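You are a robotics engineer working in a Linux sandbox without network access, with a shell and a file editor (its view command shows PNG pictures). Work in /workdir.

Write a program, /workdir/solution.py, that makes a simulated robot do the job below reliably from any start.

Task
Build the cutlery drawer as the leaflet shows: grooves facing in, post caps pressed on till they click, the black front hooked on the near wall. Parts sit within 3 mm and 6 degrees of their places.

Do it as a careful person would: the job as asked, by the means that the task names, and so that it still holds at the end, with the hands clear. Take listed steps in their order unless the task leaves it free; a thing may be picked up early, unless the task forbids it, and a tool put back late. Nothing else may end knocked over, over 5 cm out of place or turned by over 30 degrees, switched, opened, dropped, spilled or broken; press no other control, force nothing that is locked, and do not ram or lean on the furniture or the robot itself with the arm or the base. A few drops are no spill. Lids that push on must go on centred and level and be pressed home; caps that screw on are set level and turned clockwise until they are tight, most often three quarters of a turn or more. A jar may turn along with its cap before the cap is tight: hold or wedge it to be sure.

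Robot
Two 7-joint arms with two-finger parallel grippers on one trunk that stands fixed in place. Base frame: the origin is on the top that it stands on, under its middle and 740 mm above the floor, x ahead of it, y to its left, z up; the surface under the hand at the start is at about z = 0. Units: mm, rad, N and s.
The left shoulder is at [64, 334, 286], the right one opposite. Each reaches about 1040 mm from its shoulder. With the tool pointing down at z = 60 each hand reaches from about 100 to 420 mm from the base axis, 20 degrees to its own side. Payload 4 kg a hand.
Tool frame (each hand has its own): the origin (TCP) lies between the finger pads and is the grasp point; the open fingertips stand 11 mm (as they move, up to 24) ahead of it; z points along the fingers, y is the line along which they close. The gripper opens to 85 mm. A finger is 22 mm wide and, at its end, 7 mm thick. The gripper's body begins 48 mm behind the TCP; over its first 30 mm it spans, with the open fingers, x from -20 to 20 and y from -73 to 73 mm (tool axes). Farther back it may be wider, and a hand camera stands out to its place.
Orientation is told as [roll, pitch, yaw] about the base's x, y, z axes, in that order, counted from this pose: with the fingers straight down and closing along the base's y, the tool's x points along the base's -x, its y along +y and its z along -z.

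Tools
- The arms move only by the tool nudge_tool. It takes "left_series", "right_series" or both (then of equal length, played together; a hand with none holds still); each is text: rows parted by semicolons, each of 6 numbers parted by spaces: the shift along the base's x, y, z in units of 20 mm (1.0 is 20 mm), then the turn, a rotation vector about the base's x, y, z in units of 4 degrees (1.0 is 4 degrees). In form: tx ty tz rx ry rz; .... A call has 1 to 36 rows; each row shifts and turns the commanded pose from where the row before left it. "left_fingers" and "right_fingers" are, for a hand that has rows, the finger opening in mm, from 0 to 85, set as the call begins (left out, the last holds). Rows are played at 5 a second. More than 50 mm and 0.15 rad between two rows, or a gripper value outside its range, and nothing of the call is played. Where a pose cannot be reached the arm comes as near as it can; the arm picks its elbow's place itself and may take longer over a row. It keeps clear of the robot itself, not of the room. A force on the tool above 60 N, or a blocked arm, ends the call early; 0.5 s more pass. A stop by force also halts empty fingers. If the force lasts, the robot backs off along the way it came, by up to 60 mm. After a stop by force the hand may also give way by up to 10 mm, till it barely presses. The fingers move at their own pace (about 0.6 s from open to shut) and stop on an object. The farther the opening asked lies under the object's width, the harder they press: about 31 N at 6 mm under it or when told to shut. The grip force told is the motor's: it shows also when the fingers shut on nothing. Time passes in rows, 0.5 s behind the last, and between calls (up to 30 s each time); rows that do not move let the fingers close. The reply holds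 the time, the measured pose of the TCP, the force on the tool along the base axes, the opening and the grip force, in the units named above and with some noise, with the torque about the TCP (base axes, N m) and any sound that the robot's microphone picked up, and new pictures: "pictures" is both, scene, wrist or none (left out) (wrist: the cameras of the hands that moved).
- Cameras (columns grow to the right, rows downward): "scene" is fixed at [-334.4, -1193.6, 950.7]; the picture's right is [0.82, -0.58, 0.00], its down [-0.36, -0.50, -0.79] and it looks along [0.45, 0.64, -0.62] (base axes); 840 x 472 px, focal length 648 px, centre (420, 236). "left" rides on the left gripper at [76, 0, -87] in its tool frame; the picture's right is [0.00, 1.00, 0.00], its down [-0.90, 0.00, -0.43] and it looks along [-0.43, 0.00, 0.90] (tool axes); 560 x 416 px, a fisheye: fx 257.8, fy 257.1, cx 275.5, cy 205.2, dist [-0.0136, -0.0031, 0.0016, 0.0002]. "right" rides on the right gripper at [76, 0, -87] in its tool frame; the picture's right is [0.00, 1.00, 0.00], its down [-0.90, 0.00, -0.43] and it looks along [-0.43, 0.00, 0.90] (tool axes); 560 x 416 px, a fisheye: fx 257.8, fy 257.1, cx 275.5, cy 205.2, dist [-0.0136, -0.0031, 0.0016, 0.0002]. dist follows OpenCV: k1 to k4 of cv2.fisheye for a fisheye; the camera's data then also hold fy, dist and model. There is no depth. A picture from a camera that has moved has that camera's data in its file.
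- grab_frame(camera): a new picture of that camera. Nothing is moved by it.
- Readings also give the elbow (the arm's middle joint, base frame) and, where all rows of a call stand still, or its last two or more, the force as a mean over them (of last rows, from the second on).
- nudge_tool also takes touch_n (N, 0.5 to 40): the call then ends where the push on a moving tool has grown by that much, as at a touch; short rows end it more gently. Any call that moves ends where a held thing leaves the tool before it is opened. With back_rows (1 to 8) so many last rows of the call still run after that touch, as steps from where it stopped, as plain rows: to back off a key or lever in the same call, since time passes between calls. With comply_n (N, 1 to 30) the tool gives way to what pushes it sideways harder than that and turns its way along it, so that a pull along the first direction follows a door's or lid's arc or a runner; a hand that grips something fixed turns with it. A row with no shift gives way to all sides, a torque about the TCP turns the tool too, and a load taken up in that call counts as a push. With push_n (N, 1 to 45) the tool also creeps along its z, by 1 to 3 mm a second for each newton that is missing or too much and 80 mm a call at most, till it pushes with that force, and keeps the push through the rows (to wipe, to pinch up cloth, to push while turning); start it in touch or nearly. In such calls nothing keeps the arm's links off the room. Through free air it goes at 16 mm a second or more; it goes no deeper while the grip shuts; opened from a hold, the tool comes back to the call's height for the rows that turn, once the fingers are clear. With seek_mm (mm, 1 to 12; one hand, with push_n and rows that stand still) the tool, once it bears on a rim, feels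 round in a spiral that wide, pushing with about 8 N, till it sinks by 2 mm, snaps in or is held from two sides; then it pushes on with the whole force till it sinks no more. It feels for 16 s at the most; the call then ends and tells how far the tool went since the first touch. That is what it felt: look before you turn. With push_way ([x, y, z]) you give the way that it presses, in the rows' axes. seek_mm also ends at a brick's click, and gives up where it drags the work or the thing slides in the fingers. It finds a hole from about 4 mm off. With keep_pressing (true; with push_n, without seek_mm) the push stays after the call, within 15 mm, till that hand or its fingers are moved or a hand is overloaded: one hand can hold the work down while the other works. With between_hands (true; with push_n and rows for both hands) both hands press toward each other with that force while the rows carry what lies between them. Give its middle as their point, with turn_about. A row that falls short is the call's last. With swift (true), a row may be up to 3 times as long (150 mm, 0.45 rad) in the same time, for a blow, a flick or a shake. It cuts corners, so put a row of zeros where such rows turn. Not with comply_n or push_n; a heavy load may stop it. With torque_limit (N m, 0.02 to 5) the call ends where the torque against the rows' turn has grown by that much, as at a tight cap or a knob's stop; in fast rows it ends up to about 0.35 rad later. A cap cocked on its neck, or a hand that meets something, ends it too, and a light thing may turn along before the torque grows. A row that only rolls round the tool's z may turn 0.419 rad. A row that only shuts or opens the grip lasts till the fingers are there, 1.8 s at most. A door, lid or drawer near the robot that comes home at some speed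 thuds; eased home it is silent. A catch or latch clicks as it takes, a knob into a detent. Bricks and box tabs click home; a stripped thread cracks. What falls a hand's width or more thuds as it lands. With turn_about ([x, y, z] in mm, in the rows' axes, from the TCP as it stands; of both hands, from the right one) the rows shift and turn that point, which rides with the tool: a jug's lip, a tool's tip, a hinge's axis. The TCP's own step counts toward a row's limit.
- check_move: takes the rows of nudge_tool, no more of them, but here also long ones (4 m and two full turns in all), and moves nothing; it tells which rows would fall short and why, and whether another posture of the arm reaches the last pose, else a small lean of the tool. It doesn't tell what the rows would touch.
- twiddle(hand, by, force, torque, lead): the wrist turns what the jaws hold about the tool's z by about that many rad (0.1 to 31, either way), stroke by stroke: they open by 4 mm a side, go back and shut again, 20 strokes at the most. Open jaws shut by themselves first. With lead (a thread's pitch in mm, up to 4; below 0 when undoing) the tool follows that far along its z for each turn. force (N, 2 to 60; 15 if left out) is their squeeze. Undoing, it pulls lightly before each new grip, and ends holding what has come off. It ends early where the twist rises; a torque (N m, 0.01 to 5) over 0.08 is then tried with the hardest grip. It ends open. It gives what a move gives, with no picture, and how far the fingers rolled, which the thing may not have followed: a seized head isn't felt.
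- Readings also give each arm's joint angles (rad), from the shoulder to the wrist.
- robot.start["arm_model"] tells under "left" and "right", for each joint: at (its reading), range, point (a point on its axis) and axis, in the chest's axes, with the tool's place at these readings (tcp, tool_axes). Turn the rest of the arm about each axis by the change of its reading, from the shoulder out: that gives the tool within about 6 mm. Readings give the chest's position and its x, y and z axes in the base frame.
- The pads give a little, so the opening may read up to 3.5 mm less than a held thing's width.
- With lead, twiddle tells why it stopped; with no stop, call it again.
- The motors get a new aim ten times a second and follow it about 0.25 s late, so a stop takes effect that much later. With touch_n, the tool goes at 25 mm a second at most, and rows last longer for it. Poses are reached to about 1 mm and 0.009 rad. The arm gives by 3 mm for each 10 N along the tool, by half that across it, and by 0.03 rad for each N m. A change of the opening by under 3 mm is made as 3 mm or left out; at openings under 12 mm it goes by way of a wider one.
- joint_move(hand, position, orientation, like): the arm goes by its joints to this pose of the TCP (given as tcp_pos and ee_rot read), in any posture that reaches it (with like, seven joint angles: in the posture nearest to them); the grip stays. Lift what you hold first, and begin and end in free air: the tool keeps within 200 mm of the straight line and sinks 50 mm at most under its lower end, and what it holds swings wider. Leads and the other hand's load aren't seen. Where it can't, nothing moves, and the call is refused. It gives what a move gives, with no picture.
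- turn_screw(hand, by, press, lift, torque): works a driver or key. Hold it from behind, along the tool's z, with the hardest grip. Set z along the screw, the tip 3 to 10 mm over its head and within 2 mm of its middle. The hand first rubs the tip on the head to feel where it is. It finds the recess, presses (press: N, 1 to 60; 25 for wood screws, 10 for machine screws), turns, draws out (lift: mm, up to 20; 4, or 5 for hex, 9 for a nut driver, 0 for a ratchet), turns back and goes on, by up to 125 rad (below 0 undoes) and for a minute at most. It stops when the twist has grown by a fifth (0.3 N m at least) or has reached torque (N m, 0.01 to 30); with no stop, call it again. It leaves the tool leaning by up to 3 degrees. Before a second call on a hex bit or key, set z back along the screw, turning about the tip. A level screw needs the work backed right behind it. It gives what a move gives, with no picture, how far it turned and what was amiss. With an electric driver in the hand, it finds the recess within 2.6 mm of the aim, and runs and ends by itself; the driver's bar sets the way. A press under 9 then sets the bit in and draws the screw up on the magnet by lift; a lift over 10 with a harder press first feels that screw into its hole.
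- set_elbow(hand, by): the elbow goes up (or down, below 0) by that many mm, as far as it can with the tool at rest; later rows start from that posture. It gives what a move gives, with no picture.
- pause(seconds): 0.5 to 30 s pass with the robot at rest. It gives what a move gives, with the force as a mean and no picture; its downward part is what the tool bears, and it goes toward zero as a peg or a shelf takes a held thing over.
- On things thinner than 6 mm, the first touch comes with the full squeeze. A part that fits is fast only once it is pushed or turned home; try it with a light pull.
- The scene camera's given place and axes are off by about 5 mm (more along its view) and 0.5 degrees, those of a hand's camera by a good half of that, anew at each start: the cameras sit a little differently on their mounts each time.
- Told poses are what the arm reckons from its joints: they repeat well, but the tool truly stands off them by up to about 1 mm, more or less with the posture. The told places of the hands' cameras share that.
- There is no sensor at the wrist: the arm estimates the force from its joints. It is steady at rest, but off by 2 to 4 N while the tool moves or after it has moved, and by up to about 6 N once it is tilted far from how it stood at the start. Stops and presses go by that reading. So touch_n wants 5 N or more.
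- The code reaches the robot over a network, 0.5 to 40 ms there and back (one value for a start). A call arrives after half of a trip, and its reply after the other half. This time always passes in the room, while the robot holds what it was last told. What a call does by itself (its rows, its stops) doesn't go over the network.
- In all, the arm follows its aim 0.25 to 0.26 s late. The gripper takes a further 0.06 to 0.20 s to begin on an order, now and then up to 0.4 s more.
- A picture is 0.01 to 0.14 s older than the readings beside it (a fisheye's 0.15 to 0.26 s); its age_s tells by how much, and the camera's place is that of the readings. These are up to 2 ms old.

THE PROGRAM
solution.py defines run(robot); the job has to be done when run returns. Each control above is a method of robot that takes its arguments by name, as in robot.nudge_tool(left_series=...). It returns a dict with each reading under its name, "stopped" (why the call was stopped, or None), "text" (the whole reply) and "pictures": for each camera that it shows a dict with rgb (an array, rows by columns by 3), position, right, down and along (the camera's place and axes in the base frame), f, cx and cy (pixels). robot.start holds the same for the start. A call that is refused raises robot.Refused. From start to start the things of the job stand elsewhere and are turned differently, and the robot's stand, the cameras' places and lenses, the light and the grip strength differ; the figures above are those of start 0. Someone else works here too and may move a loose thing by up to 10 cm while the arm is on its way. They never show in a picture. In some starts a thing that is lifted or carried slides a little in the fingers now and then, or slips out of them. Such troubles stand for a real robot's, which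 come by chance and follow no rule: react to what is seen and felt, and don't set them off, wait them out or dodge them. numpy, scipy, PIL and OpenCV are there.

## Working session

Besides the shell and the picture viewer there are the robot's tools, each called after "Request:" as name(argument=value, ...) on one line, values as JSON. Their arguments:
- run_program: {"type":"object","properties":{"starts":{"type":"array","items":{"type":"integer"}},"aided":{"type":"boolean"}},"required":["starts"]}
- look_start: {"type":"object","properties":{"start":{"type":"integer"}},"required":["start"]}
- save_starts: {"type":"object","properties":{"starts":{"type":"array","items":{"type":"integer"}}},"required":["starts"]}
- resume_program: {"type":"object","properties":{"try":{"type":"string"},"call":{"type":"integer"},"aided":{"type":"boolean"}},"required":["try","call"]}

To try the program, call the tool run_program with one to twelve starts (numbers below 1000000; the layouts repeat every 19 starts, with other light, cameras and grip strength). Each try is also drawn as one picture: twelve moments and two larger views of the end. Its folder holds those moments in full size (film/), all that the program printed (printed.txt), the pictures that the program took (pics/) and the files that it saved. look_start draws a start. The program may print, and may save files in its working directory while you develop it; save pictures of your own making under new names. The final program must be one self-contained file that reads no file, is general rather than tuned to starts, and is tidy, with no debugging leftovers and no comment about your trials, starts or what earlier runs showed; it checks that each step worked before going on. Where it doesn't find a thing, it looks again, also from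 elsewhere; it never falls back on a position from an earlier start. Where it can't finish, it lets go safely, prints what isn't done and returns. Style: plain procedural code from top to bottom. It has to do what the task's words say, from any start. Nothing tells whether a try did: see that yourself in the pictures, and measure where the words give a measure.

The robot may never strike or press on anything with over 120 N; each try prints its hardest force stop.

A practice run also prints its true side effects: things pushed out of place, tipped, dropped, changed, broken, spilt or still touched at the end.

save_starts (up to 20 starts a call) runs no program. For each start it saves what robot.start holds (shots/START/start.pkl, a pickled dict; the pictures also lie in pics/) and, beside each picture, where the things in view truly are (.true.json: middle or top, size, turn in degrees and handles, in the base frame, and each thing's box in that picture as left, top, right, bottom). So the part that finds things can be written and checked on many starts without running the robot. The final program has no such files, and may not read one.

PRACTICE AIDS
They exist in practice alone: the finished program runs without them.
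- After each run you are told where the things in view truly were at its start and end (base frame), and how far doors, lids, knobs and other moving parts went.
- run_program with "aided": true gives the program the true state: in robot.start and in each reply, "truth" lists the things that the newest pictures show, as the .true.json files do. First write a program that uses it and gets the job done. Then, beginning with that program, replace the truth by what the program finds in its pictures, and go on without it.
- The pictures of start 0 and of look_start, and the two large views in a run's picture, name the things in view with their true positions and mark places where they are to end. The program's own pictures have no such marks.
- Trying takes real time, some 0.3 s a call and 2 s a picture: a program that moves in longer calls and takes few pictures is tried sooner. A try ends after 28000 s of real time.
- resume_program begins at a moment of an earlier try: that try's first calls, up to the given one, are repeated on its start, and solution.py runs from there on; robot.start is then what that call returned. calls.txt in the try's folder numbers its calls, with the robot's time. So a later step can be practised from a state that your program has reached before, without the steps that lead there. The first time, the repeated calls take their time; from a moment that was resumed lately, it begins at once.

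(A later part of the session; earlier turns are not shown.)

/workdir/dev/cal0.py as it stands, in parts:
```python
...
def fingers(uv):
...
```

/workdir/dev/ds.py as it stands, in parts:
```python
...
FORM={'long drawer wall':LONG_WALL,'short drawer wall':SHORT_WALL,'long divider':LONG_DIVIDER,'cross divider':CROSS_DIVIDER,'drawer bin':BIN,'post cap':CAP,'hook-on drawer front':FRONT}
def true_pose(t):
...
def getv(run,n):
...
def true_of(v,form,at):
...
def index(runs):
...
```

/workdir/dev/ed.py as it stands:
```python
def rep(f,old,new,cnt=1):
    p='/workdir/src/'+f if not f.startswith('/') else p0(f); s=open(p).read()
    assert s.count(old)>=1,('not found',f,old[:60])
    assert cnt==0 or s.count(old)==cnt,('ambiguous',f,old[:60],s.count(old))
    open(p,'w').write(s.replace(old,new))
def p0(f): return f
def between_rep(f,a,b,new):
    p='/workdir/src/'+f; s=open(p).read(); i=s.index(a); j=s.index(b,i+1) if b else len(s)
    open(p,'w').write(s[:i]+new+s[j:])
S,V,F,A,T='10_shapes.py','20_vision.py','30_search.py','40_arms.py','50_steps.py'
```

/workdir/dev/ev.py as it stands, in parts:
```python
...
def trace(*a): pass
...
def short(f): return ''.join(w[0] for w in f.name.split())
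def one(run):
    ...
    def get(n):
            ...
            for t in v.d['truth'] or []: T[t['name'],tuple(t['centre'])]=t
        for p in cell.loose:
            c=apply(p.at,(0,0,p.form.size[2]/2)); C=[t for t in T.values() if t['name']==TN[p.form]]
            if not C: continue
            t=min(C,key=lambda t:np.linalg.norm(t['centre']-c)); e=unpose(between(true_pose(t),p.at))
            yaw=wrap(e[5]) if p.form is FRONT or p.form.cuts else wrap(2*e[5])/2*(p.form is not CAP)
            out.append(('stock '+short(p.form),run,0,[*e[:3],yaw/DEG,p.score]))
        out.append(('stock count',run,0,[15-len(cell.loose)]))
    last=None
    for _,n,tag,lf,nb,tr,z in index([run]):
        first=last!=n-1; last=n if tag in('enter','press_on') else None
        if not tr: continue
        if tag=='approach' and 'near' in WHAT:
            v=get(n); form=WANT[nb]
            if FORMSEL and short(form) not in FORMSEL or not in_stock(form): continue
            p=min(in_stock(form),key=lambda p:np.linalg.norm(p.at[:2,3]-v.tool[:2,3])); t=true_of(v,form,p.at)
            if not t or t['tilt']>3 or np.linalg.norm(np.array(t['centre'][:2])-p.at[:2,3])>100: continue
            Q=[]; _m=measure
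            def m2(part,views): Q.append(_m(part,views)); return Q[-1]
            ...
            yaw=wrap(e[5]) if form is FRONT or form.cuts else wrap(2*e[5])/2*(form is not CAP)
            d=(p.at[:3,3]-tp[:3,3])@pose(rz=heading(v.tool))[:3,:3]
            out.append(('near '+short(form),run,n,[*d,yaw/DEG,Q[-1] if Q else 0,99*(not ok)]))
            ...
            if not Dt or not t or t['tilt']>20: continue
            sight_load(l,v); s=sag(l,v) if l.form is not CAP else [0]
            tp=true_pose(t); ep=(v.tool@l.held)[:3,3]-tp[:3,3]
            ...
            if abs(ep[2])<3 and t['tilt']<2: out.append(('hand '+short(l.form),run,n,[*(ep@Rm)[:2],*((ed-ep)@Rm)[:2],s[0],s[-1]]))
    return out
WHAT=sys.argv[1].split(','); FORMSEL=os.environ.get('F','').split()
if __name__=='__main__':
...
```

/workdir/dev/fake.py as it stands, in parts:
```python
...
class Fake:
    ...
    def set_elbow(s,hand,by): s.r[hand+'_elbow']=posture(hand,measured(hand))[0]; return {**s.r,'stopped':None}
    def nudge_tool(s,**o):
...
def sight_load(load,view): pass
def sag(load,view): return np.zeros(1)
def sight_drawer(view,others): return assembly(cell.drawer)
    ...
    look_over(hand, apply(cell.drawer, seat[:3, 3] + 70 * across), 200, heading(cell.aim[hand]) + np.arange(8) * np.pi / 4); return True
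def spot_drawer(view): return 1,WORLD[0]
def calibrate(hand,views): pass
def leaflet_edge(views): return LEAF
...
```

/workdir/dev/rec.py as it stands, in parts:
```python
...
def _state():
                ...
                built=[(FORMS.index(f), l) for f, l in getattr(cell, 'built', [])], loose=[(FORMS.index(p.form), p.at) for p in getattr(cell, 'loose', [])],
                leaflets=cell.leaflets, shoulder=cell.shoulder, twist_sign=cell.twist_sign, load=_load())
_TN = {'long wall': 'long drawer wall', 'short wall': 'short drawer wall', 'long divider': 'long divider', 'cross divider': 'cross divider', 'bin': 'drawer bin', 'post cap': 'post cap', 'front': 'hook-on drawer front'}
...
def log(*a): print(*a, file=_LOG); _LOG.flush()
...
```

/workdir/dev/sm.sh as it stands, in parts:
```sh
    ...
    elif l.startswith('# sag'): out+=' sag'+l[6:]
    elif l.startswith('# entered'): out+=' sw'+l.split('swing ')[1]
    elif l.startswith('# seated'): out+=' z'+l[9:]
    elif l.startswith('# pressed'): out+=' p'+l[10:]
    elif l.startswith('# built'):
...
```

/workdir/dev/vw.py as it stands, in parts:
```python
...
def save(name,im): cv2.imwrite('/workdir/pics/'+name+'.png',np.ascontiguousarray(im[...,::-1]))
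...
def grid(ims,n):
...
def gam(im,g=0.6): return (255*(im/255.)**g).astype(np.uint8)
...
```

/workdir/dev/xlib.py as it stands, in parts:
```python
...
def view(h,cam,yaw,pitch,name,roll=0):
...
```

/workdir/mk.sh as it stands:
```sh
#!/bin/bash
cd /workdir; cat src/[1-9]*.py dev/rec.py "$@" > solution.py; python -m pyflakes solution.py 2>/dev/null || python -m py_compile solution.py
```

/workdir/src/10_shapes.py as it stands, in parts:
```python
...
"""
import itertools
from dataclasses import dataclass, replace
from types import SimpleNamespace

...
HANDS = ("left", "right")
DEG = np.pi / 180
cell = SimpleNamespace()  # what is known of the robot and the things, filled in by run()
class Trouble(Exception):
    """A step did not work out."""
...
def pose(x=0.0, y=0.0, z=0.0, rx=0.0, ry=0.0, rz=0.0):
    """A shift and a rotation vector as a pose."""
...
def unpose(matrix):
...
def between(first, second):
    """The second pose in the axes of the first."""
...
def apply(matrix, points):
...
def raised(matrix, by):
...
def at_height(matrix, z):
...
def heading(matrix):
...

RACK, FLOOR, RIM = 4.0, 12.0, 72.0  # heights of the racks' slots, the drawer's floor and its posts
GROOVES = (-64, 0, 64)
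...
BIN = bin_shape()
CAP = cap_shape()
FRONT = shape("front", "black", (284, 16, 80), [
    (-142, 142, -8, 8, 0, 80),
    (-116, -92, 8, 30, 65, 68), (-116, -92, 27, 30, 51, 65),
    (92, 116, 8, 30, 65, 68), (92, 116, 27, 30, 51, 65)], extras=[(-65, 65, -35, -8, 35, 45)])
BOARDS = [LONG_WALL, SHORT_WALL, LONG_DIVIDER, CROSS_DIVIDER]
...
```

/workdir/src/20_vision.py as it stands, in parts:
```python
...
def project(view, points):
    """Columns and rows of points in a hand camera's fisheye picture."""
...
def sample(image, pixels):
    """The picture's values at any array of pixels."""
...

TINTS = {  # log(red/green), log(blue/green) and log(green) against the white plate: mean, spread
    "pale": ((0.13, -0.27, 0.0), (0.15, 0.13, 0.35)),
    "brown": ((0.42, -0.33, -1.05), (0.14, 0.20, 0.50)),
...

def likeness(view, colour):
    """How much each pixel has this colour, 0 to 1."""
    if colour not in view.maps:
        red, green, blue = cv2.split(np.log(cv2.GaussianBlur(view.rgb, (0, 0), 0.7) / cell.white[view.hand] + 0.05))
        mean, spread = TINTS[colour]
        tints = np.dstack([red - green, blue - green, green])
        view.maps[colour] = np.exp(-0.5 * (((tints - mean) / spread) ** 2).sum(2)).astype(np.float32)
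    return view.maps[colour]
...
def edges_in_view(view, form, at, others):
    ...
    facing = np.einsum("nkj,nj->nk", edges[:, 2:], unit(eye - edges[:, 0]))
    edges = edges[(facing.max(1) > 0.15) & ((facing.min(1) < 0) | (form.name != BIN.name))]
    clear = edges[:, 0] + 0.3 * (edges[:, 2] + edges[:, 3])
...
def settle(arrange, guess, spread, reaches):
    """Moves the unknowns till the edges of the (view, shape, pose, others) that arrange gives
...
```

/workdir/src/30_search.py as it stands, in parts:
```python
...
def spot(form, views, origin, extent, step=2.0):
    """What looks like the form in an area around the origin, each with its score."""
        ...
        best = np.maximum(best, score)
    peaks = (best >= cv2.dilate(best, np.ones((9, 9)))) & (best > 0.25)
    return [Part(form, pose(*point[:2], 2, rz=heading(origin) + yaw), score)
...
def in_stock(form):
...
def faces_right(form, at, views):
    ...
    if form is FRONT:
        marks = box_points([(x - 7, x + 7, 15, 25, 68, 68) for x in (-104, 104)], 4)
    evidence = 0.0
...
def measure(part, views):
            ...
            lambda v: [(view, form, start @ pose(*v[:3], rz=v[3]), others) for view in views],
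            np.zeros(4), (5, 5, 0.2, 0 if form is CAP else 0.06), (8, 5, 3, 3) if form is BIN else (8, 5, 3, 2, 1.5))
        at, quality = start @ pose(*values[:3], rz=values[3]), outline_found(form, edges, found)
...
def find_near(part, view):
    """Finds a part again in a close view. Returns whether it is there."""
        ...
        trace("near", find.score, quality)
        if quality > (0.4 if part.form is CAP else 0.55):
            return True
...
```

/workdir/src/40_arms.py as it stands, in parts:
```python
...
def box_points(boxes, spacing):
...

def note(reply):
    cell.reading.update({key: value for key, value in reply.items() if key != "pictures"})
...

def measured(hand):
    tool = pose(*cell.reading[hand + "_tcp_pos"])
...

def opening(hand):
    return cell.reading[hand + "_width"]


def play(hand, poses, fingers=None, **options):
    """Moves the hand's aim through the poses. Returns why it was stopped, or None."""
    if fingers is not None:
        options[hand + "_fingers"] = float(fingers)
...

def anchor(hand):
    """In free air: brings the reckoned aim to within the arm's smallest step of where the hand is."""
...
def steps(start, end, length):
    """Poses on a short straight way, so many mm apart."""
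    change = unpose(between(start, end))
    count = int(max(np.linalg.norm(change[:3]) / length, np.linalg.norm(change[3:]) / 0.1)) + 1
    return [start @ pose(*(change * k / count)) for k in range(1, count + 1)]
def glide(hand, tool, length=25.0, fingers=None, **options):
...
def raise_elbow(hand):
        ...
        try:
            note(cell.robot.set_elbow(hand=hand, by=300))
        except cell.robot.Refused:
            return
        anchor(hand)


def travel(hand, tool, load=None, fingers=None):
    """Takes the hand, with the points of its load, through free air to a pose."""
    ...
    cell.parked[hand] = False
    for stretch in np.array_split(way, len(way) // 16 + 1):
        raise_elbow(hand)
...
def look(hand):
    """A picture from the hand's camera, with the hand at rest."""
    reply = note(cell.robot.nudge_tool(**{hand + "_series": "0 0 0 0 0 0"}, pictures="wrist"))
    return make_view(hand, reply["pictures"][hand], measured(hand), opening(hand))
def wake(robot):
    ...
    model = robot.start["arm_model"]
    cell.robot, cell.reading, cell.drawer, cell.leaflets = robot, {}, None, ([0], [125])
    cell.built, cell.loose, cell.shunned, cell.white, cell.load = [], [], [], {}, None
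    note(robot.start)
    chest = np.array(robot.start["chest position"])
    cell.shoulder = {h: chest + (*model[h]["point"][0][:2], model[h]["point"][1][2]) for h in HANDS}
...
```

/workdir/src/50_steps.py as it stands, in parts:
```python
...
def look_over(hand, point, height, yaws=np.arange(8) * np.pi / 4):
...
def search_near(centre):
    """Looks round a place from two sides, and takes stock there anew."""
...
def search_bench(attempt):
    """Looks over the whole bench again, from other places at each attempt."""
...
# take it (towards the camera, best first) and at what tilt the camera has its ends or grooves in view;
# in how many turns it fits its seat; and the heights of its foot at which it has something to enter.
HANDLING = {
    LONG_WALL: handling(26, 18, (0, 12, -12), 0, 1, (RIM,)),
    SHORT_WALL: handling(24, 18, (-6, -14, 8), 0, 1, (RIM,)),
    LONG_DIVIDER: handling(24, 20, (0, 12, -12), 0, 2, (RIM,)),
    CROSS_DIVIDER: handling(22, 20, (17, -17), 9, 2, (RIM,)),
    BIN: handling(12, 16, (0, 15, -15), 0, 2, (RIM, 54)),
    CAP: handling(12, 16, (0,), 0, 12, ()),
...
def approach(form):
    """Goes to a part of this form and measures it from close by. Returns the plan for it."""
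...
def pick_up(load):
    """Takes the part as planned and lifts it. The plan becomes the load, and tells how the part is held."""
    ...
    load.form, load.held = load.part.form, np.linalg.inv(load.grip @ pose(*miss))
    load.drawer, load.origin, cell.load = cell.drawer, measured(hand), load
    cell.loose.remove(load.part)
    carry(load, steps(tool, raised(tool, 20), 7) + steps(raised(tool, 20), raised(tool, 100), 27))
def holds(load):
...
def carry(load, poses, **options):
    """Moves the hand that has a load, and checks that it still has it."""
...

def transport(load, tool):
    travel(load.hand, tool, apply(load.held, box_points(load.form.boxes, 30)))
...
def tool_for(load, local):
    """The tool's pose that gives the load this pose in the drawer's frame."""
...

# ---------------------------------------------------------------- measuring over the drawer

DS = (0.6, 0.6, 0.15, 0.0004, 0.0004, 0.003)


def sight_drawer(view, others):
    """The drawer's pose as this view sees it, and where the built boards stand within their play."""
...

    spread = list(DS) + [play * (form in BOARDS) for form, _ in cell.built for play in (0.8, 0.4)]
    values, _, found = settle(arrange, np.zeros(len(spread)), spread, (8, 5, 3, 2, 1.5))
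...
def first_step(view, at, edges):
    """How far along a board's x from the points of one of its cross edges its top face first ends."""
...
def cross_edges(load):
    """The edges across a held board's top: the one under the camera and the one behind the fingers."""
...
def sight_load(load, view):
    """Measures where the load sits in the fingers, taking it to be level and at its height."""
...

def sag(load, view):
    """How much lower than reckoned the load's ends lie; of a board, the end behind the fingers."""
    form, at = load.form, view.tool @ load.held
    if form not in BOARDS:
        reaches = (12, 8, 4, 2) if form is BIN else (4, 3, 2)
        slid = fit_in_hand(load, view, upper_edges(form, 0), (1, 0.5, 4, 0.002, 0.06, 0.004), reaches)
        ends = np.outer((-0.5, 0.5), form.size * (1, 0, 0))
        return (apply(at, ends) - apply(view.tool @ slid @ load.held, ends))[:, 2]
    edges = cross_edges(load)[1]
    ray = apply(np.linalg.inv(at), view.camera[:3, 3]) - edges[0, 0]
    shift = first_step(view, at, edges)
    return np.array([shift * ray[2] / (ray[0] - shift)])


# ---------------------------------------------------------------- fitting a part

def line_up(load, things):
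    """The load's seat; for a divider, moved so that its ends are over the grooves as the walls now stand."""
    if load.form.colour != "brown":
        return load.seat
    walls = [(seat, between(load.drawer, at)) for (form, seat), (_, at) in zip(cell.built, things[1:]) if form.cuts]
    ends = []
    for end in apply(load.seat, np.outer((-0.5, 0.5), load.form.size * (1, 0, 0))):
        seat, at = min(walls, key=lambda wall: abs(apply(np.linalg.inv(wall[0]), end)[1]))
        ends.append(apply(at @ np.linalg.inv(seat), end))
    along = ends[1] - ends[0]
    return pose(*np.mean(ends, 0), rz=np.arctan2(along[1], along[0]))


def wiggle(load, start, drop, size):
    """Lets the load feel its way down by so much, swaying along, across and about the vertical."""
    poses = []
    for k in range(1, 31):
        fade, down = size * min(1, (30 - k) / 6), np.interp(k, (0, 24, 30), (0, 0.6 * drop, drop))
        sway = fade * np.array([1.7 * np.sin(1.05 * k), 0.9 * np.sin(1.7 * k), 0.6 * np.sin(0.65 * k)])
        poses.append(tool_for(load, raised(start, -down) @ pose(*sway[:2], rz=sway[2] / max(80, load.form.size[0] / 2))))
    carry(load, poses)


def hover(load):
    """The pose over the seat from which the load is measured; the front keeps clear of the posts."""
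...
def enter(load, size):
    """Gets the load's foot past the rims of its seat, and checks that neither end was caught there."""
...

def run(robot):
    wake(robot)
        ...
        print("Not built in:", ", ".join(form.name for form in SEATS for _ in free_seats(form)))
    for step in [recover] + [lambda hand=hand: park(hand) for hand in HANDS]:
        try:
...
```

```bash
cd /workdir && grep -B4 -A2 "left the\|leaves\|slipped\|no longer" runs/015_start24/log.txt runs/013_start1/log.txt | cut -d: -f2- | cut -c1-300 | head -40
```

```text
runs/015_start24/log.txt-  258.1 l 2 to [290.6 551.2  92.8] err [-0.3  0.  -0.5] [-0.1  0.1 -0.1] F [0.9, 2.2, 2.5] M [-0.47, 0.18, 0.06] w 28.4 E 72  
 7} 
runs/015_start24/log.txt-  261.4 l 3 to [290.6 551.2  62.8] err [-0.2  0.1 -0.4] [-0.1  0.1 -0.1] F [1.4, 1.4, 2.8] M [-0.36, -0.04, 0.01] w 10.0 E 72  
runs/015_start24/log.txt-  263.1 l 6 to [290.6 551.2 162.8] err [-0.7 -0.3  0.3] [-0.1  0.1 -0.2] F [1.5, 1.9, 0.0] M [-0.45, 0.05, -0.11] w 10.0 E 59  
  264.5 l 14 to [269.6 378.  167. ] err [ 15.4 126.4   0.2] [-0.  -0.2 68.3] F [0.4, 2.1, 2.1] M [-0.57, 0.07, 0.11] w 2.8 E 36  ['stopped in row 5 (left hand): the held thing left the tool']
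# TROUBLE the left hand did not get there (stopped in row 5 (left hand): the held thing left the tool; the commanded pose is now the measured one)
runs/015_start24/log.txt-  265.8 l 3 to [285.  504.4 167.2] err [0. 0. 0.] [ 0. -0.  0.] F [0.6, 2.3, 1.8] M [-0.56, 0.08, 0.08] w 27.6 E 36  
runs/015_start24/log.txt-  266.9 l 3 to [285.  504.4 207.2] err [-0.4  0.1 -0.6] [-0.  -0.1  0.1] F [0.6, 0.7, 1.7] M [-0.36, -0.12, -0.01] w 27.6 E 23  
--
runs/013_start1/log.txt-  159.6 l 2 to [315.7 -73.5 124.4] err [ 0.6  1.2 -0.3] [0.3 0.1 0.1] F [-0.6, 0.1, -0.3] M [-0.27, -0.14, 0.03] w 28.0  
runs/013_start1/log.txt-  160.5 l 2 to [315.7 -73.5  92.4] err [ 0.3  0.6 -0.3] [0.3 0.1 0.1] F [0.0, 0.3, -0.3] M [-0.26, 0.02, -0.06] w 28.0  
 7} 
runs/013_start1/log.txt-  164.2 l 3 to [315.7 -73.5  64.4] err [ 0.7  0.9 -0.4] [-0.2 -0.1  0. ] F [0.9, -0.9, 0.0] M [-0.06, 0.05, 0.06] w 10.0  
  165.9 l 6 to [315.7 -73.5 164.4] err [0.5 1.2 0.6] [-0.3 -0.1  0.1] F [-0.6, -0.6, -1.5] M [0.04, -0.04, 0.11] w 0.0  ['stopped in row 6 (left hand): the held thing left the tool; the commanded pose is now the measured one']
runs/013_start1/log.txt-# TROUBLE the short wall is not in the fingers
runs/013_start1/log.txt-  167.2 l 3 to [316.2 -72.3 165. ] err [ 0.1  0.  -0.1] [-0. -0.  0.] F [-0.4, -0.5, -1.2] M [0.06, 0.01, 0.09] w 28.0  
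```

```bash
cd /workdir && cat > /tmp/e4.py <<'EOF'
exec(open('/workdir/dev/ed.py').read())
between_rep(V,'    "pale": (','\n\ndef likeness','''    "pale": ((0.14, -0.27, 0.0), (0.15, 0.13, 0.35)),
    "brown": ((0.39, -0.30, -0.97), (0.13, 0.18, 0.47)),
    "black": ((-0.02, 0.05, -1.4), (0.11, 0.10, 0.60)),
    "grey": ((-0.01, 0.035, -0.87), (0.075, 0.085, 0.60)),
    "teal": ((-0.56, 0.03, -0.55), (0.22, 0.13, 0.65)),
    "white": ((0.0, -0.02, -0.07), (0.07, 0.09, 0.40))}
''')
rep(S,'''    (-116, -92, 8, 30, 65, 68), (-116, -92, 27, 30, 51, 65),
    (92, 116, 8, 30, 65, 68), (92, 116, 27, 30, 51, 65)]''','''    (-117, -93, 8, 30, 65, 68), (-117, -93, 27, 30, 51, 65),
    (93, 117, 8, 30, 65, 68), (93, 117, 27, 30, 51, 65)]''')
rep(F,"for x in (-104, 104)","for x in (-105, 105)")
rep(V,"((facing.min(1) < 0) | (form.name != BIN.name))",'((facing.min(1) < 0) | (form.colour != "teal"))')

# arms
between_rep(A,'def play(','def anchor','''def command(hand, tool_name, **arguments):
    """Calls one of the robot's controls and notes its readings."""
    try:
        reply = getattr(cell.robot, tool_name)(**arguments)
    except cell.robot.Refused as refusal:
        raise Trouble("the %s arm refused a move (%s)" % (hand, refusal)) from None
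    cell.reading.update({key: value for key, value in reply.items() if key != "pictures"})
    return reply


def play(hand, poses, fingers=None, **options):
    """Moves the hand's aim through the poses. Returns why it was stopped, or None."""
    if fingers is not None:
        options[hand + "_fingers"] = float(fingers)
    poses = steps(cell.aim[hand], poses[0], 48) + list(poses[1:])
    for first in range(0, len(poses), 36):
        way = [cell.aim[hand]] + poses[first:first + 36]
        rows = [np.r_[(b[:3, 3] - a[:3, 3]) / 20, unpose(b @ np.linalg.inv(a))[3:] / (4 * DEG)]
                for a, b in zip(way, way[1:])]
        options[hand + "_series"] = "; ".join(" ".join("%.5f" % value for value in row) for row in rows)
        stopped = command(hand, "nudge_tool", **options)["stopped"]
        cell.aim[hand] = way[-1]
        if stopped:
            cell.aim[hand] = measured(hand)
            return stopped
    return None


''')
between_rep(A,'def note(','def measured','')
rep(A,'''def opening(hand):
    return cell.reading[hand + "_width"]
''','''def opening(hand):
    return cell.reading[hand + "_width"]


def force(hand):
    return np.array(cell.reading[hand + "_ft_force"])
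''')
rep(A,"np.linalg.norm(change[3:]) / 0.1)) + 1","np.linalg.norm(change[3:]) / 0.14)) + 1")
rep(A,'''        try:
            note(cell.robot.set_elbow(hand=hand, by=300))
        except cell.robot.Refused:
            return
        anchor(hand)''','''        with suppress(Trouble):
            command(hand, "set_elbow", hand=hand, by=300)
        anchor(hand)''')
rep(A,'def command(hand, tool_name, **arguments):','def command(control, **arguments):')
rep(A,'getattr(cell.robot, tool_name)','getattr(cell.robot, control)')
rep(A,'raise Trouble("the %s arm refused a move (%s)" % (hand, refusal)) from None','raise Trouble("a move was refused (%s)" % refusal) from None')
rep(A,'command(hand, "','command("',0)
rep(A,"len(way) // 16 + 1","len(way) // 11 + 1")
rep(A,'''note(cell.robot.nudge_tool(**{hand + "_series": "0 0 0 0 0 0"}, pictures="wrist"))''','''command("nudge_tool", **{hand + "_series": "0 0 0 0 0 0"}, pictures="wrist")''')
rep(A,"cell.robot, cell.reading, cell.drawer, cell.leaflets = robot, {}, None, ([0], [125])","cell.robot, cell.reading, cell.drawer, cell.leaflets = robot, dict(robot.start), None, ([0], [125])")
rep(A,"    note(robot.start)\n","")
rep(S,"import itertools\n","import itertools\nfrom contextlib import suppress\n")

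# steps
rep(T,"in how many turns it fits its seat; and the heights of its foot at which it has something to enter.","in how many turns it fits its seat; and how far above its seat it has something to enter.")
rep(T,"0, 1, (RIM,)),\n    SHORT","0, 1, (60,)),\n    SHORT")
rep(T,"(RIM,))","(60,))",0)
rep(T,"(RIM, 54))","(60, 42))")
rep(T,"(21,))","(14,))")
rep(T,'''    load.drawer, load.origin, cell.load = cell.drawer, measured(hand), load
''','''    load.origin, cell.load = measured(hand) @ load.held, load
''')
between_rep(T,'def transport(','# ---------------------------------------------------------------- measuring over','''def tool_for(load, at):
    return at @ np.linalg.inv(load.held)


def transport(load, at):
    """Takes the load through free air to a pose."""
    travel(load.hand, tool_for(load, at), apply(load.held, box_points(load.form.boxes, 30)))
    if not holds(load):
        raise Trouble("the %s is not in the fingers" % load.form.name)


def bring(load, at, length=5.0, **options):
    return carry(load, steps(cell.aim[load.hand], tool_for(load, at), length), **options)


def height_over(load, goal):
    return (measured(load.hand) @ load.held)[2, 3] - goal[2, 3]


def wiggle(load, start, drop, size, rock):
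    """Lets the load feel its way down by so much, swaying along, across and about the vertical.
    Rocking it frees a load that is wedged askew."""
    poses = []
    for k in range(1, 49):
        fade, down = size * min(1, k / 3, (48 - k) / 6), np.interp(k, (0, 39, 48), (0, 0.6 * drop, drop))
        along, across, turn, pitch = fade * np.sin(k * np.array([0.7, 0.93, 0.52, 0.4])) * (2.0, 1.4, 0.7, rock)
        at = raised(start, -down) @ pose(along, across, rz=turn / max(80, load.form.size[0] / 2))
        poses.append(tool_for(load, at) @ pose(ry=pitch))
    carry(load, poses)


def lower(load, goal, rims, size=1.0):
    """Lowers the load, feeling its way at each rim and wherever else it is held up. Returns whether it got down."""
    hand = load.hand
    for rim in (*rims, 0, 0, 0, 0):
        stopped = bring(load, raised(goal, rim + 2.5 + load.sag), touch_n=12)
        if not stopped and not rim:
            stopped = bring(load, raised(goal, -3), 2, touch_n=10)
        height, free = height_over(load, goal), force(hand)
        trace("lowered", rim, height, bool(stopped))
        if not rim and height < 7:
            return True
        if stopped:
            wiggle(load, raised(goal, height + 1), 7, 1.2 * size, 2.5 * DEG * (not rim))
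            continue
        anchor(hand)
        wiggle(load, raised(goal, rim + 2.5 + load.sag), 12 + load.sag, size, 0)
        push = (force(hand) - free)[:2]
        trace("pushed", np.round(push, 1), height_over(load, goal) - rim)
        goal = pose(*np.clip(0.3 * push, -1.5, 1.5) * (np.abs(push) > 2)) @ goal
    return False


def let_go(load):
    hand, tool = load.hand, measured(load.hand)
    play(hand, [tool] * 3, load.width + HANDLING[load.form].spare)
    cell.load = None
    glide(hand, raised(tool, 40), 14)
    anchor(hand)


def put_back(load):
    """Stands the load where it was taken from, which sets it upright again."""
    at, above = cell.aim[load.hand] @ load.held, raised(load.origin, 125)
    bring(load, at_height(at, max(at[2, 3], above[2, 3])), 10)
    transport(load, above)
    bring(load, raised(load.origin, 50), 25)
    lower(load, load.origin, () if load.form in (BIN, CAP) else (RAIL - RACK,))
    let_go(load)
    cell.loose.append(load.part)


''')
rep(T,"load.origin, cell.load = measured(hand) @ load.held, load","load.origin, load.sag, cell.load = measured(hand) @ load.held, 0.0, load")
rep(S,"RACK, FLOOR, RIM = 4.0, 12.0, 72.0  # heights of the racks' slots, the drawer's floor and its posts","RACK, RAIL, FLOOR, RIM = 4.0, 14.0, 12.0, 72.0  # heights of the racks' slots and rails, the drawer's floor and posts")
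rep(T,"DS = (0.6, 0.6, 0.15, 0.0004, 0.0004, 0.003)\n\n\n","")
rep(T,"spread = list(DS) + [play * (form in BOARDS) for form, _ in cell.built for play in (0.8, 0.4)]",
 "spread = [0.8, 0.8, 0.15, 0.0004, 0.0004, 0.003]\n    spread += [slack * (form in BOARDS) for form, _ in cell.built for slack in (0.8, 0.4)]")
between_rep(T,'def sag(load','def run(','''def sag(load, view):
    """How much lower than reckoned a held board's top lies behind the fingers."""
    at, edges = view.tool @ load.held, cross_edges(load)[1]
    ray = apply(np.linalg.inv(at), view.camera[:3, 3]) - edges[0, 0]
    shift = first_step(view, at, edges)
    return shift * ray[2] / (ray[0] - shift)


# ---------------------------------------------------------------- fitting a part

def line_up(load, things):
    """The load's seat; for a divider, moved so that its ends are over the grooves as the walls now stand."""
    drawer = things[0][1]
    if load.form.colour != "brown":
        return drawer @ load.seat
    walls = [(seat, at) for (form, seat), (_, at) in zip(cell.built, things[1:]) if form.cuts]
    ends = []
    for end in apply(load.seat, np.outer((-0.5, 0.5), load.form.size * (1, 0, 0))):
        seat, at = min(walls, key=lambda wall: abs(apply(np.linalg.inv(wall[0]), end)[1]))
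        ends.append(apply(at @ np.linalg.inv(seat), end))
    along = ends[1] - ends[0]
    return pose(*np.mean(ends, 0), rz=np.arctan2(along[1], along[0]))


def take_aim(load):
    """Takes the load over its seat and measures both in one picture. Returns the pose it is to get to."""
    form, held = load.form, load.held
    hover = at_height(cell.drawer_for[load.hand] @ load.seat, 95 if form in BOARDS else 102)
    hover = hover @ pose(0, -3.5 * (form is FRONT))  # clear of the posts
    transport(load, hover)
    for aside in (0, 16, -16):  # against another background, if it seems to have slid
        if aside:
            bring(load, hover @ pose(0, aside, 10), 12)
        view, load.held = look(load.hand), held
        sight_load(load, view)
        low = abs(sag(load, view)) if form in BOARDS else 0.0
        trace("sag", low)
        if low < 4.5:
            break
    else:
        load.held = held
        raise Trouble("the %s has slid in the fingers" % form.name)
    load.sag, goal = max(0.0, low - 1), line_up(load, sight_drawer(view, [(form, view.tool @ load.held)]))
    if aside:
        bring(load, hover, 12)
    return goal


def press_on(load, goal):
    """Finds the peg with the cap and presses the cap on. Returns whether it clicked."""
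    hand = load.hand
    bring(load, raised(goal, 13), touch_n=10)
    anchor(hand)
    bring(load, raised(goal, 8.5), 2, touch_n=7)
    play(hand, [cell.aim[hand]] * 5, push_n=36, seek_mm=5, push_way=[0, 0, -1])
    cell.aim[hand] = measured(hand)
    trace("pressed", height_over(load, goal), np.round(between(goal, measured(hand) @ load.held)[:2, 3], 1))
    return "snap" in cell.reading["text"] or "click" in cell.reading["text"]


def seen_seated(view, form, seat):
    things = sight_drawer(view, [(form, cell.drawer @ seat)])
    values, _, found = settle(lambda v: [(view, form, things[0][1] @ seat @ pose(*v), things)],
                              np.zeros(6), (1, 0.7, 3, 0.003, 0.02 * (form is not CAP), 0.005), (6, 4, 3, 2, 2))
    trace("built", np.round(values[:3], 1), np.round(values[3:] / DEG, 2), len(found), round(found.mean(), 2))
    return found.mean() > 0.4 and values[2] + abs(values[4]) * form.size[0] / 2 < 5


def seated(hand, form, seat):
    """Looks at a fitted part from one side of it, or from both. Returns whether it is in its seat."""
    inward = seat[:3, 1] * (-np.sign(seat[:3, 3] @ seat[:3, 1]) or 1.0)
    for aside in (70, -45, 30):
        point = apply(cell.drawer, seat[:3, 3] + aside * inward)
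        with suppress(Trouble):
            if seen_seated(look_over(hand, point, 200, heading(cell.aim[hand]) + np.arange(8) * np.pi / 4), form, seat):
                return True
    return False


def recover(trouble, attempt):
    """After a step that did not work out: puts back what is held, or looks for what was lost."""
    load = cell.load
    if load and holds(load):
        put_back(load)
    elif load:
        lost_at = (measured(load.hand) @ load.held)[:3, 3]
        let_go(load)
        trace("LOST", np.round(lost_at))
        search_near(lost_at * (1, 1, 0))
    for hand in HANDS:
        if measured(hand)[2, 3] < 130:
            glide(hand, at_height(measured(hand), 130), 12)
            anchor(hand)
    if isinstance(trouble, Lost):
        search_bench(attempt)


def fit_part(form):
    """Fits one part of this form, trying again where a step fails."""
    trouble = None
    for attempt in range(8):
        try:
            recover(trouble, attempt)
            load = approach(form)
            pick_up(load)
            goal = take_aim(load)
            if not (press_on(load, goal) if form is CAP else
                    lower(load, goal, HANDLING[form].rims, 1 + 0.15 * min(attempt, 4))):
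                raise Trouble("the %s does not go into its place" % form.name)
            let_go(load)
            if not seated(load.hand, form, load.seat):
                raise Trouble("the %s is not seen in its place" % form.name)
            cell.built.append((form, load.seat))
            return
        except Trouble as error:
            trace("TROUBLE", error)
            trouble = error
    raise trouble


''')
rep(T,"for step in [recover] + [","for step in [lambda: recover(None, 0)] + [")
EOF
python /tmp/e4.py && ./mk.sh && sed -i "s/tag in('enter','press_on')/tag in('enter','press_on','take_aim')/g; s/s=sag(l,v) if l.form is not CAP else \[0\]/s=[sag(l,v)] if l.form in BOARDS else [0]/" dev/ev.py && python - <<'EOF'
s=open('/workdir/dev/ev.py').read()
s=s.replace("    return out\nWHAT","""        if tag in('look_over',) and 'built' in WHAT and prev in('enter','press_on','take_aim') and lf is None:
            l=getv(run,n-1) and cell.load; v=get(n)
            if FORMSEL and short(l.form) not in FORMSEL: continue
            t=true_of(v,l.form,cell.drawer@l.seat); good=t and np.linalg.norm(true_pose(t)[:3,3]-(cell.drawer@l.seat)[:3,3])<5
            R=[]; globals()['trace']=lambda *a: R.append(a); ok=seen_seated(v,l.form,l.seat); globals()['trace']=lambda *a: None
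            if good: out.append(('built '+short(l.form),run,n,[*R[-1][1],R[-1][2][1],R[-1][4],99*(not ok)]))
            else: print('unseated',run,n,l.form.name,ok,R[-1])
    return out
WHAT""")
s=s.replace("    last=None\n","    last=None; cur=None\n").replace("        first=last!=n-1;","        prev,cur=cur,tag; first=last!=n-1;")
open('/workdir/dev/ev.py','w').write(s)
EOF
export OMP_NUM_THREADS=1; time TH=2.2 python dev/ev.py stock,near,hand,built 2>&1 | cut -c1-190 | tail -70
```

```text
built b    n=16 med [ 0.2  -0.15 -1.1  -0.01  0.99  0.  ] mad [0.96 0.74 0.81 0.5  0.01 0.  ] min [-0.9  -1.3  -2.6  -0.83  0.96  0.  ] max [1.2  1.8  1.   0.93 1.   0.  ]
built cd   n=34 med [-0.05  0.1   0.05  0.08  0.93  0.  ] mad [0.22 0.3  0.81 0.65 0.04 0.  ] min [-1.4  -0.6  -2.8  -0.91  0.84  0.  ] max [1.2  1.   1.5  0.99 0.98 0.  ]
       015_start23 47 [-1.4   0.2  -2.8   0.26  0.92  0.  ]
built f    n=2 med [-0.5  -0.75 -0.3   0.72  0.93  0.  ] mad [0.59 0.81 1.48 0.06 0.07 0.  ] min [-0.9  -1.3  -1.3   0.68  0.88  0.  ] max [-0.1  -0.2   0.7   0.76  0.97  0.  ]
built ld   n=12 med [ 0.2  -0.5  -0.15 -0.23  0.9   0.  ] mad [0.52 0.3  0.3  0.47 0.02 0.  ] min [-0.6  -1.1  -1.6  -0.7   0.84  0.  ] max [ 0.7  -0.    0.3   0.27  0.93  0.  ]
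built lw   n=27 med [-0.1  -0.1  -0.6   0.1   0.96  0.  ] mad [0.44 0.15 0.44 0.21 0.01 0.  ] min [-0.9  -0.5  -1.3  -0.37  0.94  0.  ] max [ 0.8   0.3  -0.    0.8   0.99  0.  ]
built pc   n=26 med [-0.6   0.    0.5   0.    0.89  0.  ] mad [0.74 0.22 0.67 0.   0.07 0.  ] min [-1.4  -0.4  -2.4   0.    0.76  0.  ] max [1.   0.5  2.2  0.   0.97 0.  ]
       015_start27 65 [-1.4   0.2  -2.    0.    0.83  0.  ]
       013_start15 71 [-1.2  -0.3  -2.4   0.    0.76  0.  ]
built sw   n=24 med [ 0.1  -0.3  -0.8  -0.12  0.95  0.  ] mad [0.44 0.3  0.59 0.23 0.04 0.  ] min [-1.5  -0.7  -1.7  -0.69  0.76  0.  ] max [0.7  0.1  1.6  0.49 0.99 0.  ]
       015_start34 30 [-1.5  -0.5   1.6  -0.02  0.93  0.  ]
       015_start21 26 [-1.2  -0.2   1.6  -0.17  0.95  0.  ]
hand b     n=31 med [ 0.66 -0.3   0.27 -0.04  0.    0.  ] mad [0.76 0.43 0.6  0.55 0.   0.  ] min [-1.99 -1.57 -1.43 -0.82  0.    0.  ] max [2.12 1.93 1.78 0.92 0.   0.  ]
       015_start25 89 [-1.99  1.93 -0.02  0.09  0.    0.  ]
hand cd    n=34 med [-0.66 -0.38  1.12 -0.11 -0.23 -0.23] mad [0.98 0.71 0.56 0.44 0.68 0.68] min [-1.88 -1.47 -0.13 -0.97 -2.63 -2.63] max [0.71 1.27 1.92 0.8  0.67 0.67]
       015_start19 43 [-1.36 -0.21  1.5   0.59 -2.63 -2.63]
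hand f     n=14 med [ 0.38 -0.54  0.45  0.36  0.    0.  ] mad [0.41 0.49 0.61 0.28 0.   0.  ] min [-2.02 -1.83 -3.41 -0.54  0.    0.  ] max [3.51 1.72 1.31 2.19 0.   0.  ]
       015_start23 75 [ 3.51 -0.79 -3.41  2.19  0.    0.  ]
       015_start27 77 [-2.02  0.41  1.31  0.58  0.    0.  ]
       015_start27 81 [-0.93  1.72  0.42 -0.46  0.    0.  ]
hand ld    n=12 med [ 0.23 -0.24 -0.38 -0.08 -0.84 -0.84] mad [0.67 0.5  0.36 0.26 0.39 0.39] min [-1.4  -0.85 -1.09 -0.53 -1.31 -1.31] max [ 0.92  0.98  0.23  0.26 -0.18 -0.18]
hand lw    n=30 med [ 0.36 -0.33 -0.32  0.17 -0.36 -0.36] mad [0.71 0.53 0.64 0.56 0.41 0.41] min [-1.43 -1.14 -3.03 -1.44 -1.09 -1.09] max [ 2.11  1.07  0.73  1.97 25.51 25.51]
       015_start19 20 [ 2.11 -0.32 -3.03  1.24 -0.94 -0.94]
       015_start23 20 [ 0.05 -0.4  -0.14 -0.48 25.51 25.51]
       013_start0 16 [ 0.7  -1.14 -0.92  0.4  25.11 25.11]
hand pc    n=20 med [-0.05  0.04  0.54 -0.42  0.    0.  ] mad [0.98 0.87 1.08 0.74 0.   0.  ] min [-2.79 -1.71 -1.37 -1.62  0.    0.  ] max [2.92 1.3  2.66 1.84 0.   0.  ]
       015_start19 67 [ 2.92  0.63 -1.37  0.09  0.    0.  ]
       015_start21 84 [ 0.63 -1.6  -0.34  1.84  0.    0.  ]
hand sw    n=24 med [-0.2  -0.25  0.31 -0.13  0.    0.  ] mad [0.88 0.61 0.56 0.57 0.3  0.3 ] min [-1.3  -1.94 -1.63 -1.29 -1.15 -1.15] max [0.94 1.21 1.32 1.26 0.39 0.39]
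near b     n=85 med [-1.23 -0.16 -0.16 -0.08  0.97  0.  ] mad [1.28 0.44 0.1  0.13 0.   0.  ] min [-3.   -1.33 -0.33 -0.53  0.95  0.  ] max [2.25 1.84 0.08 0.65 0.98 0.  ]
near cd    n=32 med [-0.5  -0.24 -0.   -0.16  0.9   0.  ] mad [0.74 0.55 0.01 0.14 0.02 0.  ] min [-1.91 -1.73 -0.02 -0.62  0.59  0.  ] max [0.94 1.51 0.03 0.08 0.92 0.  ]
near f     n=15 med [ 0.22  0.15 -0.03 -0.03  0.77  0.  ] mad [0.94 0.83 0.02 0.21 0.15 0.  ] min [-2.44 -2.1  -2.36 -0.48  0.    0.  ] max [ 1.76  2.35  0.    0.18  0.92 99.  ]
       015_start19 99 [-2.44 -1.56 -2.36  0.1   0.   99.  ]
       015_start27 72 [-1.59  0.15 -0.35  0.04  0.54 99.  ]
near ld    n=10 med [-0.34 -0.26 -0.   -0.11  0.91  0.  ] mad [0.38 0.6  0.01 0.1  0.01 0.  ] min [-1.01 -0.89 -0.03 -0.28  0.63  0.  ] max [0.86 0.66 0.02 0.   0.92 0.  ]
near lw    n=27 med [ 0.16 -0.02  0.03 -0.11  0.96  0.  ] mad [0.72 0.54 0.04 0.09 0.   0.  ] min [-1.19 -0.85 -0.06 -0.39  0.67  0.  ] max [2.31 2.46 0.08 0.05 0.96 0.  ]
       015_start19 19 [ 1.8   2.46  0.05 -0.03  0.96  0.  ]
near pc    n=43 med [-0.   -0.    0.    0.    0.74  0.  ] mad [0.93 0.82 0.   0.   0.08 0.  ] min [-1.65 -2.49 -0.01 -0.    0.46  0.  ] max [ 1.63  1.82  0.01 -0.    0.86  0.  ]
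       015_start27 69 [-0.   -2.49 -0.    0.    0.71  0.  ]
       013_start0 93 [-1.09 -2.49  0.   -0.    0.86  0.  ]
near sw    n=22 med [ 0.1  -0.31  0.03 -0.03  0.96  0.  ] mad [0.48 0.46 0.02 0.14 0.   0.  ] min [-1.26 -1.56 -0.02 -0.3   0.87  0.  ] max [0.71 1.17 0.06 0.22 0.96 0.  ]
stock b    n=28 med [-0.05 -0.13  0.   -0.07  0.48] mad [0.96 0.65 0.15 0.32 0.1 ] min [-2.81 -1.22 -0.23 -1.15  0.31] max [2.06 2.13 0.44 0.74 0.62]
       013_start15 0 [-0.81  2.13  0.16 -0.28  0.51]
stock cd   n=42 med [ 0.32 -0.05  0.08 -0.03  0.58] mad [0.94 0.54 0.11 0.14 0.08] min [-1.43 -1.54 -0.4  -0.38  0.31] max [1.79 0.77 0.49 0.19 0.66]
stock count n=14 med [0.] mad [0.] min [0] max [0]
stock f    n=14 med [-0.06  0.4  -0.1  -0.    0.58] mad [0.86 0.8  0.13 0.07 0.02] min [-1.37 -0.34 -0.33 -0.18  0.35] max [0.86 2.04 0.12 0.26 0.62]
stock ld   n=14 med [ 0.15  0.16 -0.02 -0.08  0.56] mad [0.9  0.42 0.13 0.05 0.02] min [-1.3  -0.62 -0.17 -0.14  0.5 ] max [1.36 1.28 0.26 0.15 0.6 ]
stock lw   n=28 med [-0.05 -0.17  0.04 -0.05  0.67] mad [1.3  0.61 0.2  0.1  0.04] min [-1.54 -1.87 -0.4  -0.18  0.62] max [1.61 0.65 0.33 0.08 0.76]
stock pc   n=56 med [-0.08 -0.23  0.    0.    0.67] mad [0.98 0.91 0.   0.   0.04] min [-2.04 -2.3  -0.02 -0.    0.54] max [ 1.92  1.5   0.06 -0.    0.73]
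stock sw   n=28 med [ 0.06 -0.7   0.04 -0.16  0.61] mad [0.5  0.81 0.13 0.14 0.04] min [-1.07 -4.08 -0.31 -2.53  0.54] max [  0.72   0.29   0.67 176.69   0.66]
       015_start21 0 [ -0.37  -4.08  -0.09 176.69   0.55]
       012_start1 0 [-0.79 -2.27  0.04 -2.53  0.61]
real	2m29.615s
user	4m38.341s
sys	0m4.617s
```

```bash
cd /workdir && cat > /tmp/a9.py <<'EOF'
exec(open('/workdir/dev/ds.py').read())
np.set_printoptions(precision=2)
v=getv('015_start19',99); T=[t for t in v.d['truth'] if FORM.get(t['name']) is FRONT]; tp=true_pose(T[0])
for x0 in (-120,-60,0,60,120):
    P=apply(tp,box_points([(x0-15,x0+15,-4,4,80,80)],3)); c=np.median(sample(v.rgb,project(v,P)),0)
    l=np.log(c/cell.white[v.hand]+.05); print(np.round(c),np.array([l[0]-l[1],l[2]-l[1],l[1]]),sample(likeness(v,'black'),project(v,P)).mean())
print([(np.round(unpose(between(tp,f.at)),1),round(float(f.score),2)) for f in spot(FRONT,[v],tp,FRONT.size[:2]+200)][:3])
p=in_stock(FRONT)[0]; print(find_near(p,v))
save('a1',grid([gam(v.u8,.7),np.dstack([(likeness(v,'black')*255).astype(np.uint8)]*3)],2))
EOF
python /tmp/a9.py
```

```text
[23. 26. 31.] [-0.08  0.13 -1.76] 0.5387675
[23. 26. 31.] [-0.09  0.12 -1.74] 0.5578117
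[23. 26. 30.] [-0.08  0.12 -1.76] 0.5646251
[18. 21. 26.] [-0.08  0.14 -1.89] 0.39773253
[22. 25. 29.] [-0.08  0.11 -1.79] 0.5700006
[(array([-5.,  1., -2.,  0.,  0.,  0.]), 0.25)]
False
```

View /workdir/pics/a1.png

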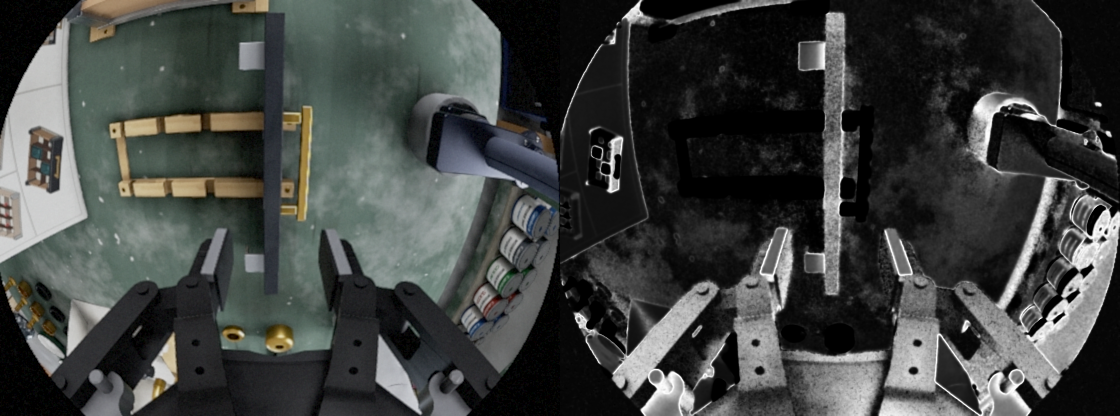

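```bash
cd /workdir && cat > /tmp/e5.py <<'EOF'
exec(open('/workdir/dev/ed.py').read())
between_rep(V,'TINTS = {','\n\ndef likeness','''TINTS = {  # warmth, greenness and lightness, as logarithms against the white plate: mean, spread
    "pale": ((0.42, 0.06, 0.0), (0.22, 0.09, 0.35)),
    "brown": ((0.70, -0.045, -0.97), (0.25, 0.10, 0.47)),
    "black": ((-0.06, -0.01, -1.45), (0.26, 0.07, 0.55)),
    "grey": ((-0.04, -0.012, -0.87), (0.14, 0.05, 0.60)),
    "teal": ((-0.59, 0.27, -0.55), (0.27, 0.14, 0.65)),
    "white": ((0.02, 0.01, -0.07), (0.13, 0.05, 0.40))}
''')
rep(V,"np.dstack([red - green, blue - green, green])","np.dstack([red - blue, green - (red + blue) / 2, green])")
rep(F,"(8, 5, 3, 3) if form is BIN else (8, 5, 3, 2, 1.5))","(8, 5, 3, 3) if form is BIN else (8, 5, 3, 2, 2))")
rep(F,"if quality > (0.4 if part.form is CAP else 0.55):","if quality > 0.5:")
rep(F,"(best > 0.25)","(best > 0.22)")
EOF
python /tmp/e5.py; python /tmp/a9.py; export OMP_NUM_THREADS=1; time TH=2.6 python dev/ev.py stock,near 2>&1 | cut -c1-190 | tail -70
```

```text
[23. 26. 31.] [-0.08  0.13 -1.76] 0.714753
[23. 26. 31.] [-0.09  0.12 -1.74] 0.73823315
[23. 26. 30.] [-0.08  0.12 -1.76] 0.7230527
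[18. 21. 26.] [-0.08  0.14 -1.89] 0.562725
[22. 25. 29.] [-0.08  0.11 -1.79] 0.70617944
[(array([-5.,  1., -2.,  0.,  0.,  0.]), 0.41)]
# near 0.4 0.87
True
near b     n=85 med [-1.23 -0.16 -0.16 -0.08  0.97  0.  ] mad [1.28 0.44 0.1  0.13 0.   0.  ] min [-3.   -1.33 -0.33 -0.53  0.95  0.  ] max [2.25 1.84 0.08 0.65 0.98 0.  ]
near cd    n=32 med [-0.5  -0.2  -0.   -0.16  0.91  0.  ] mad [0.73 0.6  0.01 0.13 0.01 0.  ] min [-1.9  -1.75 -0.02 -0.61  0.74  0.  ] max [0.96 1.54 0.03 0.03 0.92 0.  ]
near f     n=15 med [ 0.28  0.26 -0.07 -0.12  0.91  0.  ] mad [0.97 0.69 0.03 0.17 0.04 0.  ] min [-2.03 -2.09 -0.11 -0.51  0.82  0.  ] max [ 1.63  2.29 -0.    0.13  0.94  0.  ]
near ld    n=10 med [-0.34 -0.26 -0.01 -0.11  0.92  0.  ] mad [0.39 0.6  0.03 0.09 0.   0.  ] min [-1.   -0.87 -0.05 -0.28  0.64  0.  ] max [ 0.77  0.66  0.03 -0.    0.92  0.  ]
near lw    n=27 med [ 0.16 -0.03  0.04 -0.11  0.96  0.  ] mad [0.66 0.57 0.07 0.09 0.   0.  ] min [-1.21 -0.85 -0.06 -0.42  0.87  0.  ] max [2.29 2.47 0.13 0.05 0.96 0.  ]
near pc    n=43 med [-0.04 -0.04  0.    0.    0.82  0.  ] mad [0.89 0.83 0.   0.   0.05 0.  ] min [-1.62 -2.51 -0.01 -0.    0.51  0.  ] max [ 1.62  1.81  0.01 -0.    0.94  0.  ]
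near sw    n=22 med [ 0.1  -0.31  0.05 -0.04  0.96  0.  ] mad [0.51 0.46 0.03 0.12 0.   0.  ] min [-1.26 -1.53 -0.02 -0.28  0.96  0.  ] max [0.71 1.26 0.09 0.22 0.96 0.  ]
stock b    n=28 med [-0.05 -0.13  0.   -0.07  0.47] mad [0.96 0.65 0.15 0.32 0.11] min [-2.81 -1.25 -0.23 -1.15  0.3 ] max [2.06 2.13 0.44 0.72 0.62]
stock cd   n=42 med [ 0.29 -0.06  0.09 -0.04  0.59] mad [0.91 0.53 0.13 0.11 0.09] min [-1.4  -1.56 -0.52 -0.32  0.32] max [1.63 0.75 0.64 0.21 0.67]
stock count n=14 med [0.] mad [0.] min [0] max [0]
stock f    n=14 med [-0.09  0.44 -0.15 -0.    0.57] mad [0.89 0.74 0.12 0.06 0.03] min [-1.36 -0.34 -0.5  -0.17  0.46] max [0.6  1.92 0.14 0.22 0.6 ]
stock ld   n=14 med [ 0.16  0.16 -0.05 -0.09  0.57] mad [0.89 0.41 0.18 0.04 0.02] min [-1.29 -0.64 -0.32 -0.12  0.51] max [1.39 1.29 0.37 0.12 0.6 ]
stock lw   n=28 med [-0.03 -0.15  0.05 -0.04  0.67] mad [1.19 0.64 0.26 0.09 0.03] min [-1.54 -1.85 -0.55 -0.18  0.62] max [1.57 0.62 0.47 0.07 0.77]
stock pc   n=56 med [-0.04 -0.28  0.    0.    0.68] mad [0.82 0.8  0.01 0.   0.05] min [-1.97 -3.88 -0.04 -0.    0.57] max [ 1.87  1.48  0.1  -0.    0.73]
       015_start34 0 [ 0.13 -3.88  0.   -0.    0.64]
stock sw   n=28 med [ 0.06 -0.69  0.05 -0.12  0.6 ] mad [0.5  0.78 0.18 0.17 0.04] min [-1.08 -4.09 -0.34 -2.6   0.52] max [  0.73   0.28   0.81 176.65   0.64]
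       015_start21 0 [ -0.41  -4.09  -0.11 176.65   0.55]
real	2m2.752s
user	3m56.015s
sys	0m5.131s
```

```bash
cd /workdir && python - <<'EOF'
s=open('dev/fake.py').read()
s=s.replace("def sag(load,view): return np.zeros(1)","def sag(load,view): return 0.0")
i=s.index("def seated("); j=s.index("def spot_drawer")
s=s[:i]+"def seen_seated(view,form,seat): return True\n"+s[j:]
s=s.replace("def calibrate(hand,views): pass","def calibrate(hand,views): cell.drawer_for[hand]=cell.drawer")
open('dev/fake.py','w').write(s)
s=open('dev/rec.py').read()
s=s.replace("leaflets=cell.leaflets,","leaflets=cell.leaflets, drawer_for=dict(cell.drawer_for),")
open('dev/rec.py','w').write(s)
s=open('dev/sm.sh').read()
s=s.replace("    elif l.startswith('# entered'): out+=' sw'+l.split('swing ')[1]\n    elif l.startswith('# seated'): out+=' z'+l[9:]\n","""    elif l.startswith('# pushed'): out+=' F'+l[9:].split(']')[0]+']'
    elif l.startswith('# lowered'):
        w=l.split()
        if w[2]=='0' or w[4]=='True': out+=' z%s:%.1f'%(w[2],float(w[3]))
""")
open('dev/sm.sh','w').write(s)
EOF
export OMP_NUM_THREADS=1; (python dev/fake.py 0 5 &  python dev/fake.py 1 9; wait); ./mk.sh
```

```text
0 r0 l0 r5 r0 r0 r9 r9 r9 r0 r0 l9 r24 l5 l16 l0 | t 556 cpu 19
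1 l0 l0 l0 l0 l0 l9 l9 l9 l0 r0 l9 r0 r5 r0 l0 | t 546 cpu 20
5 l0 l5 l0 l0 l0 l9 l9 l9 lp24 l0 l16 r0 r24 r0 l5 | t 524 cpu 16
9 l0 l0 l0 l0 l0 l9 l9 l9 l0 r0 l0 r0 r9 r0 l0 | t 537 cpu 23
```

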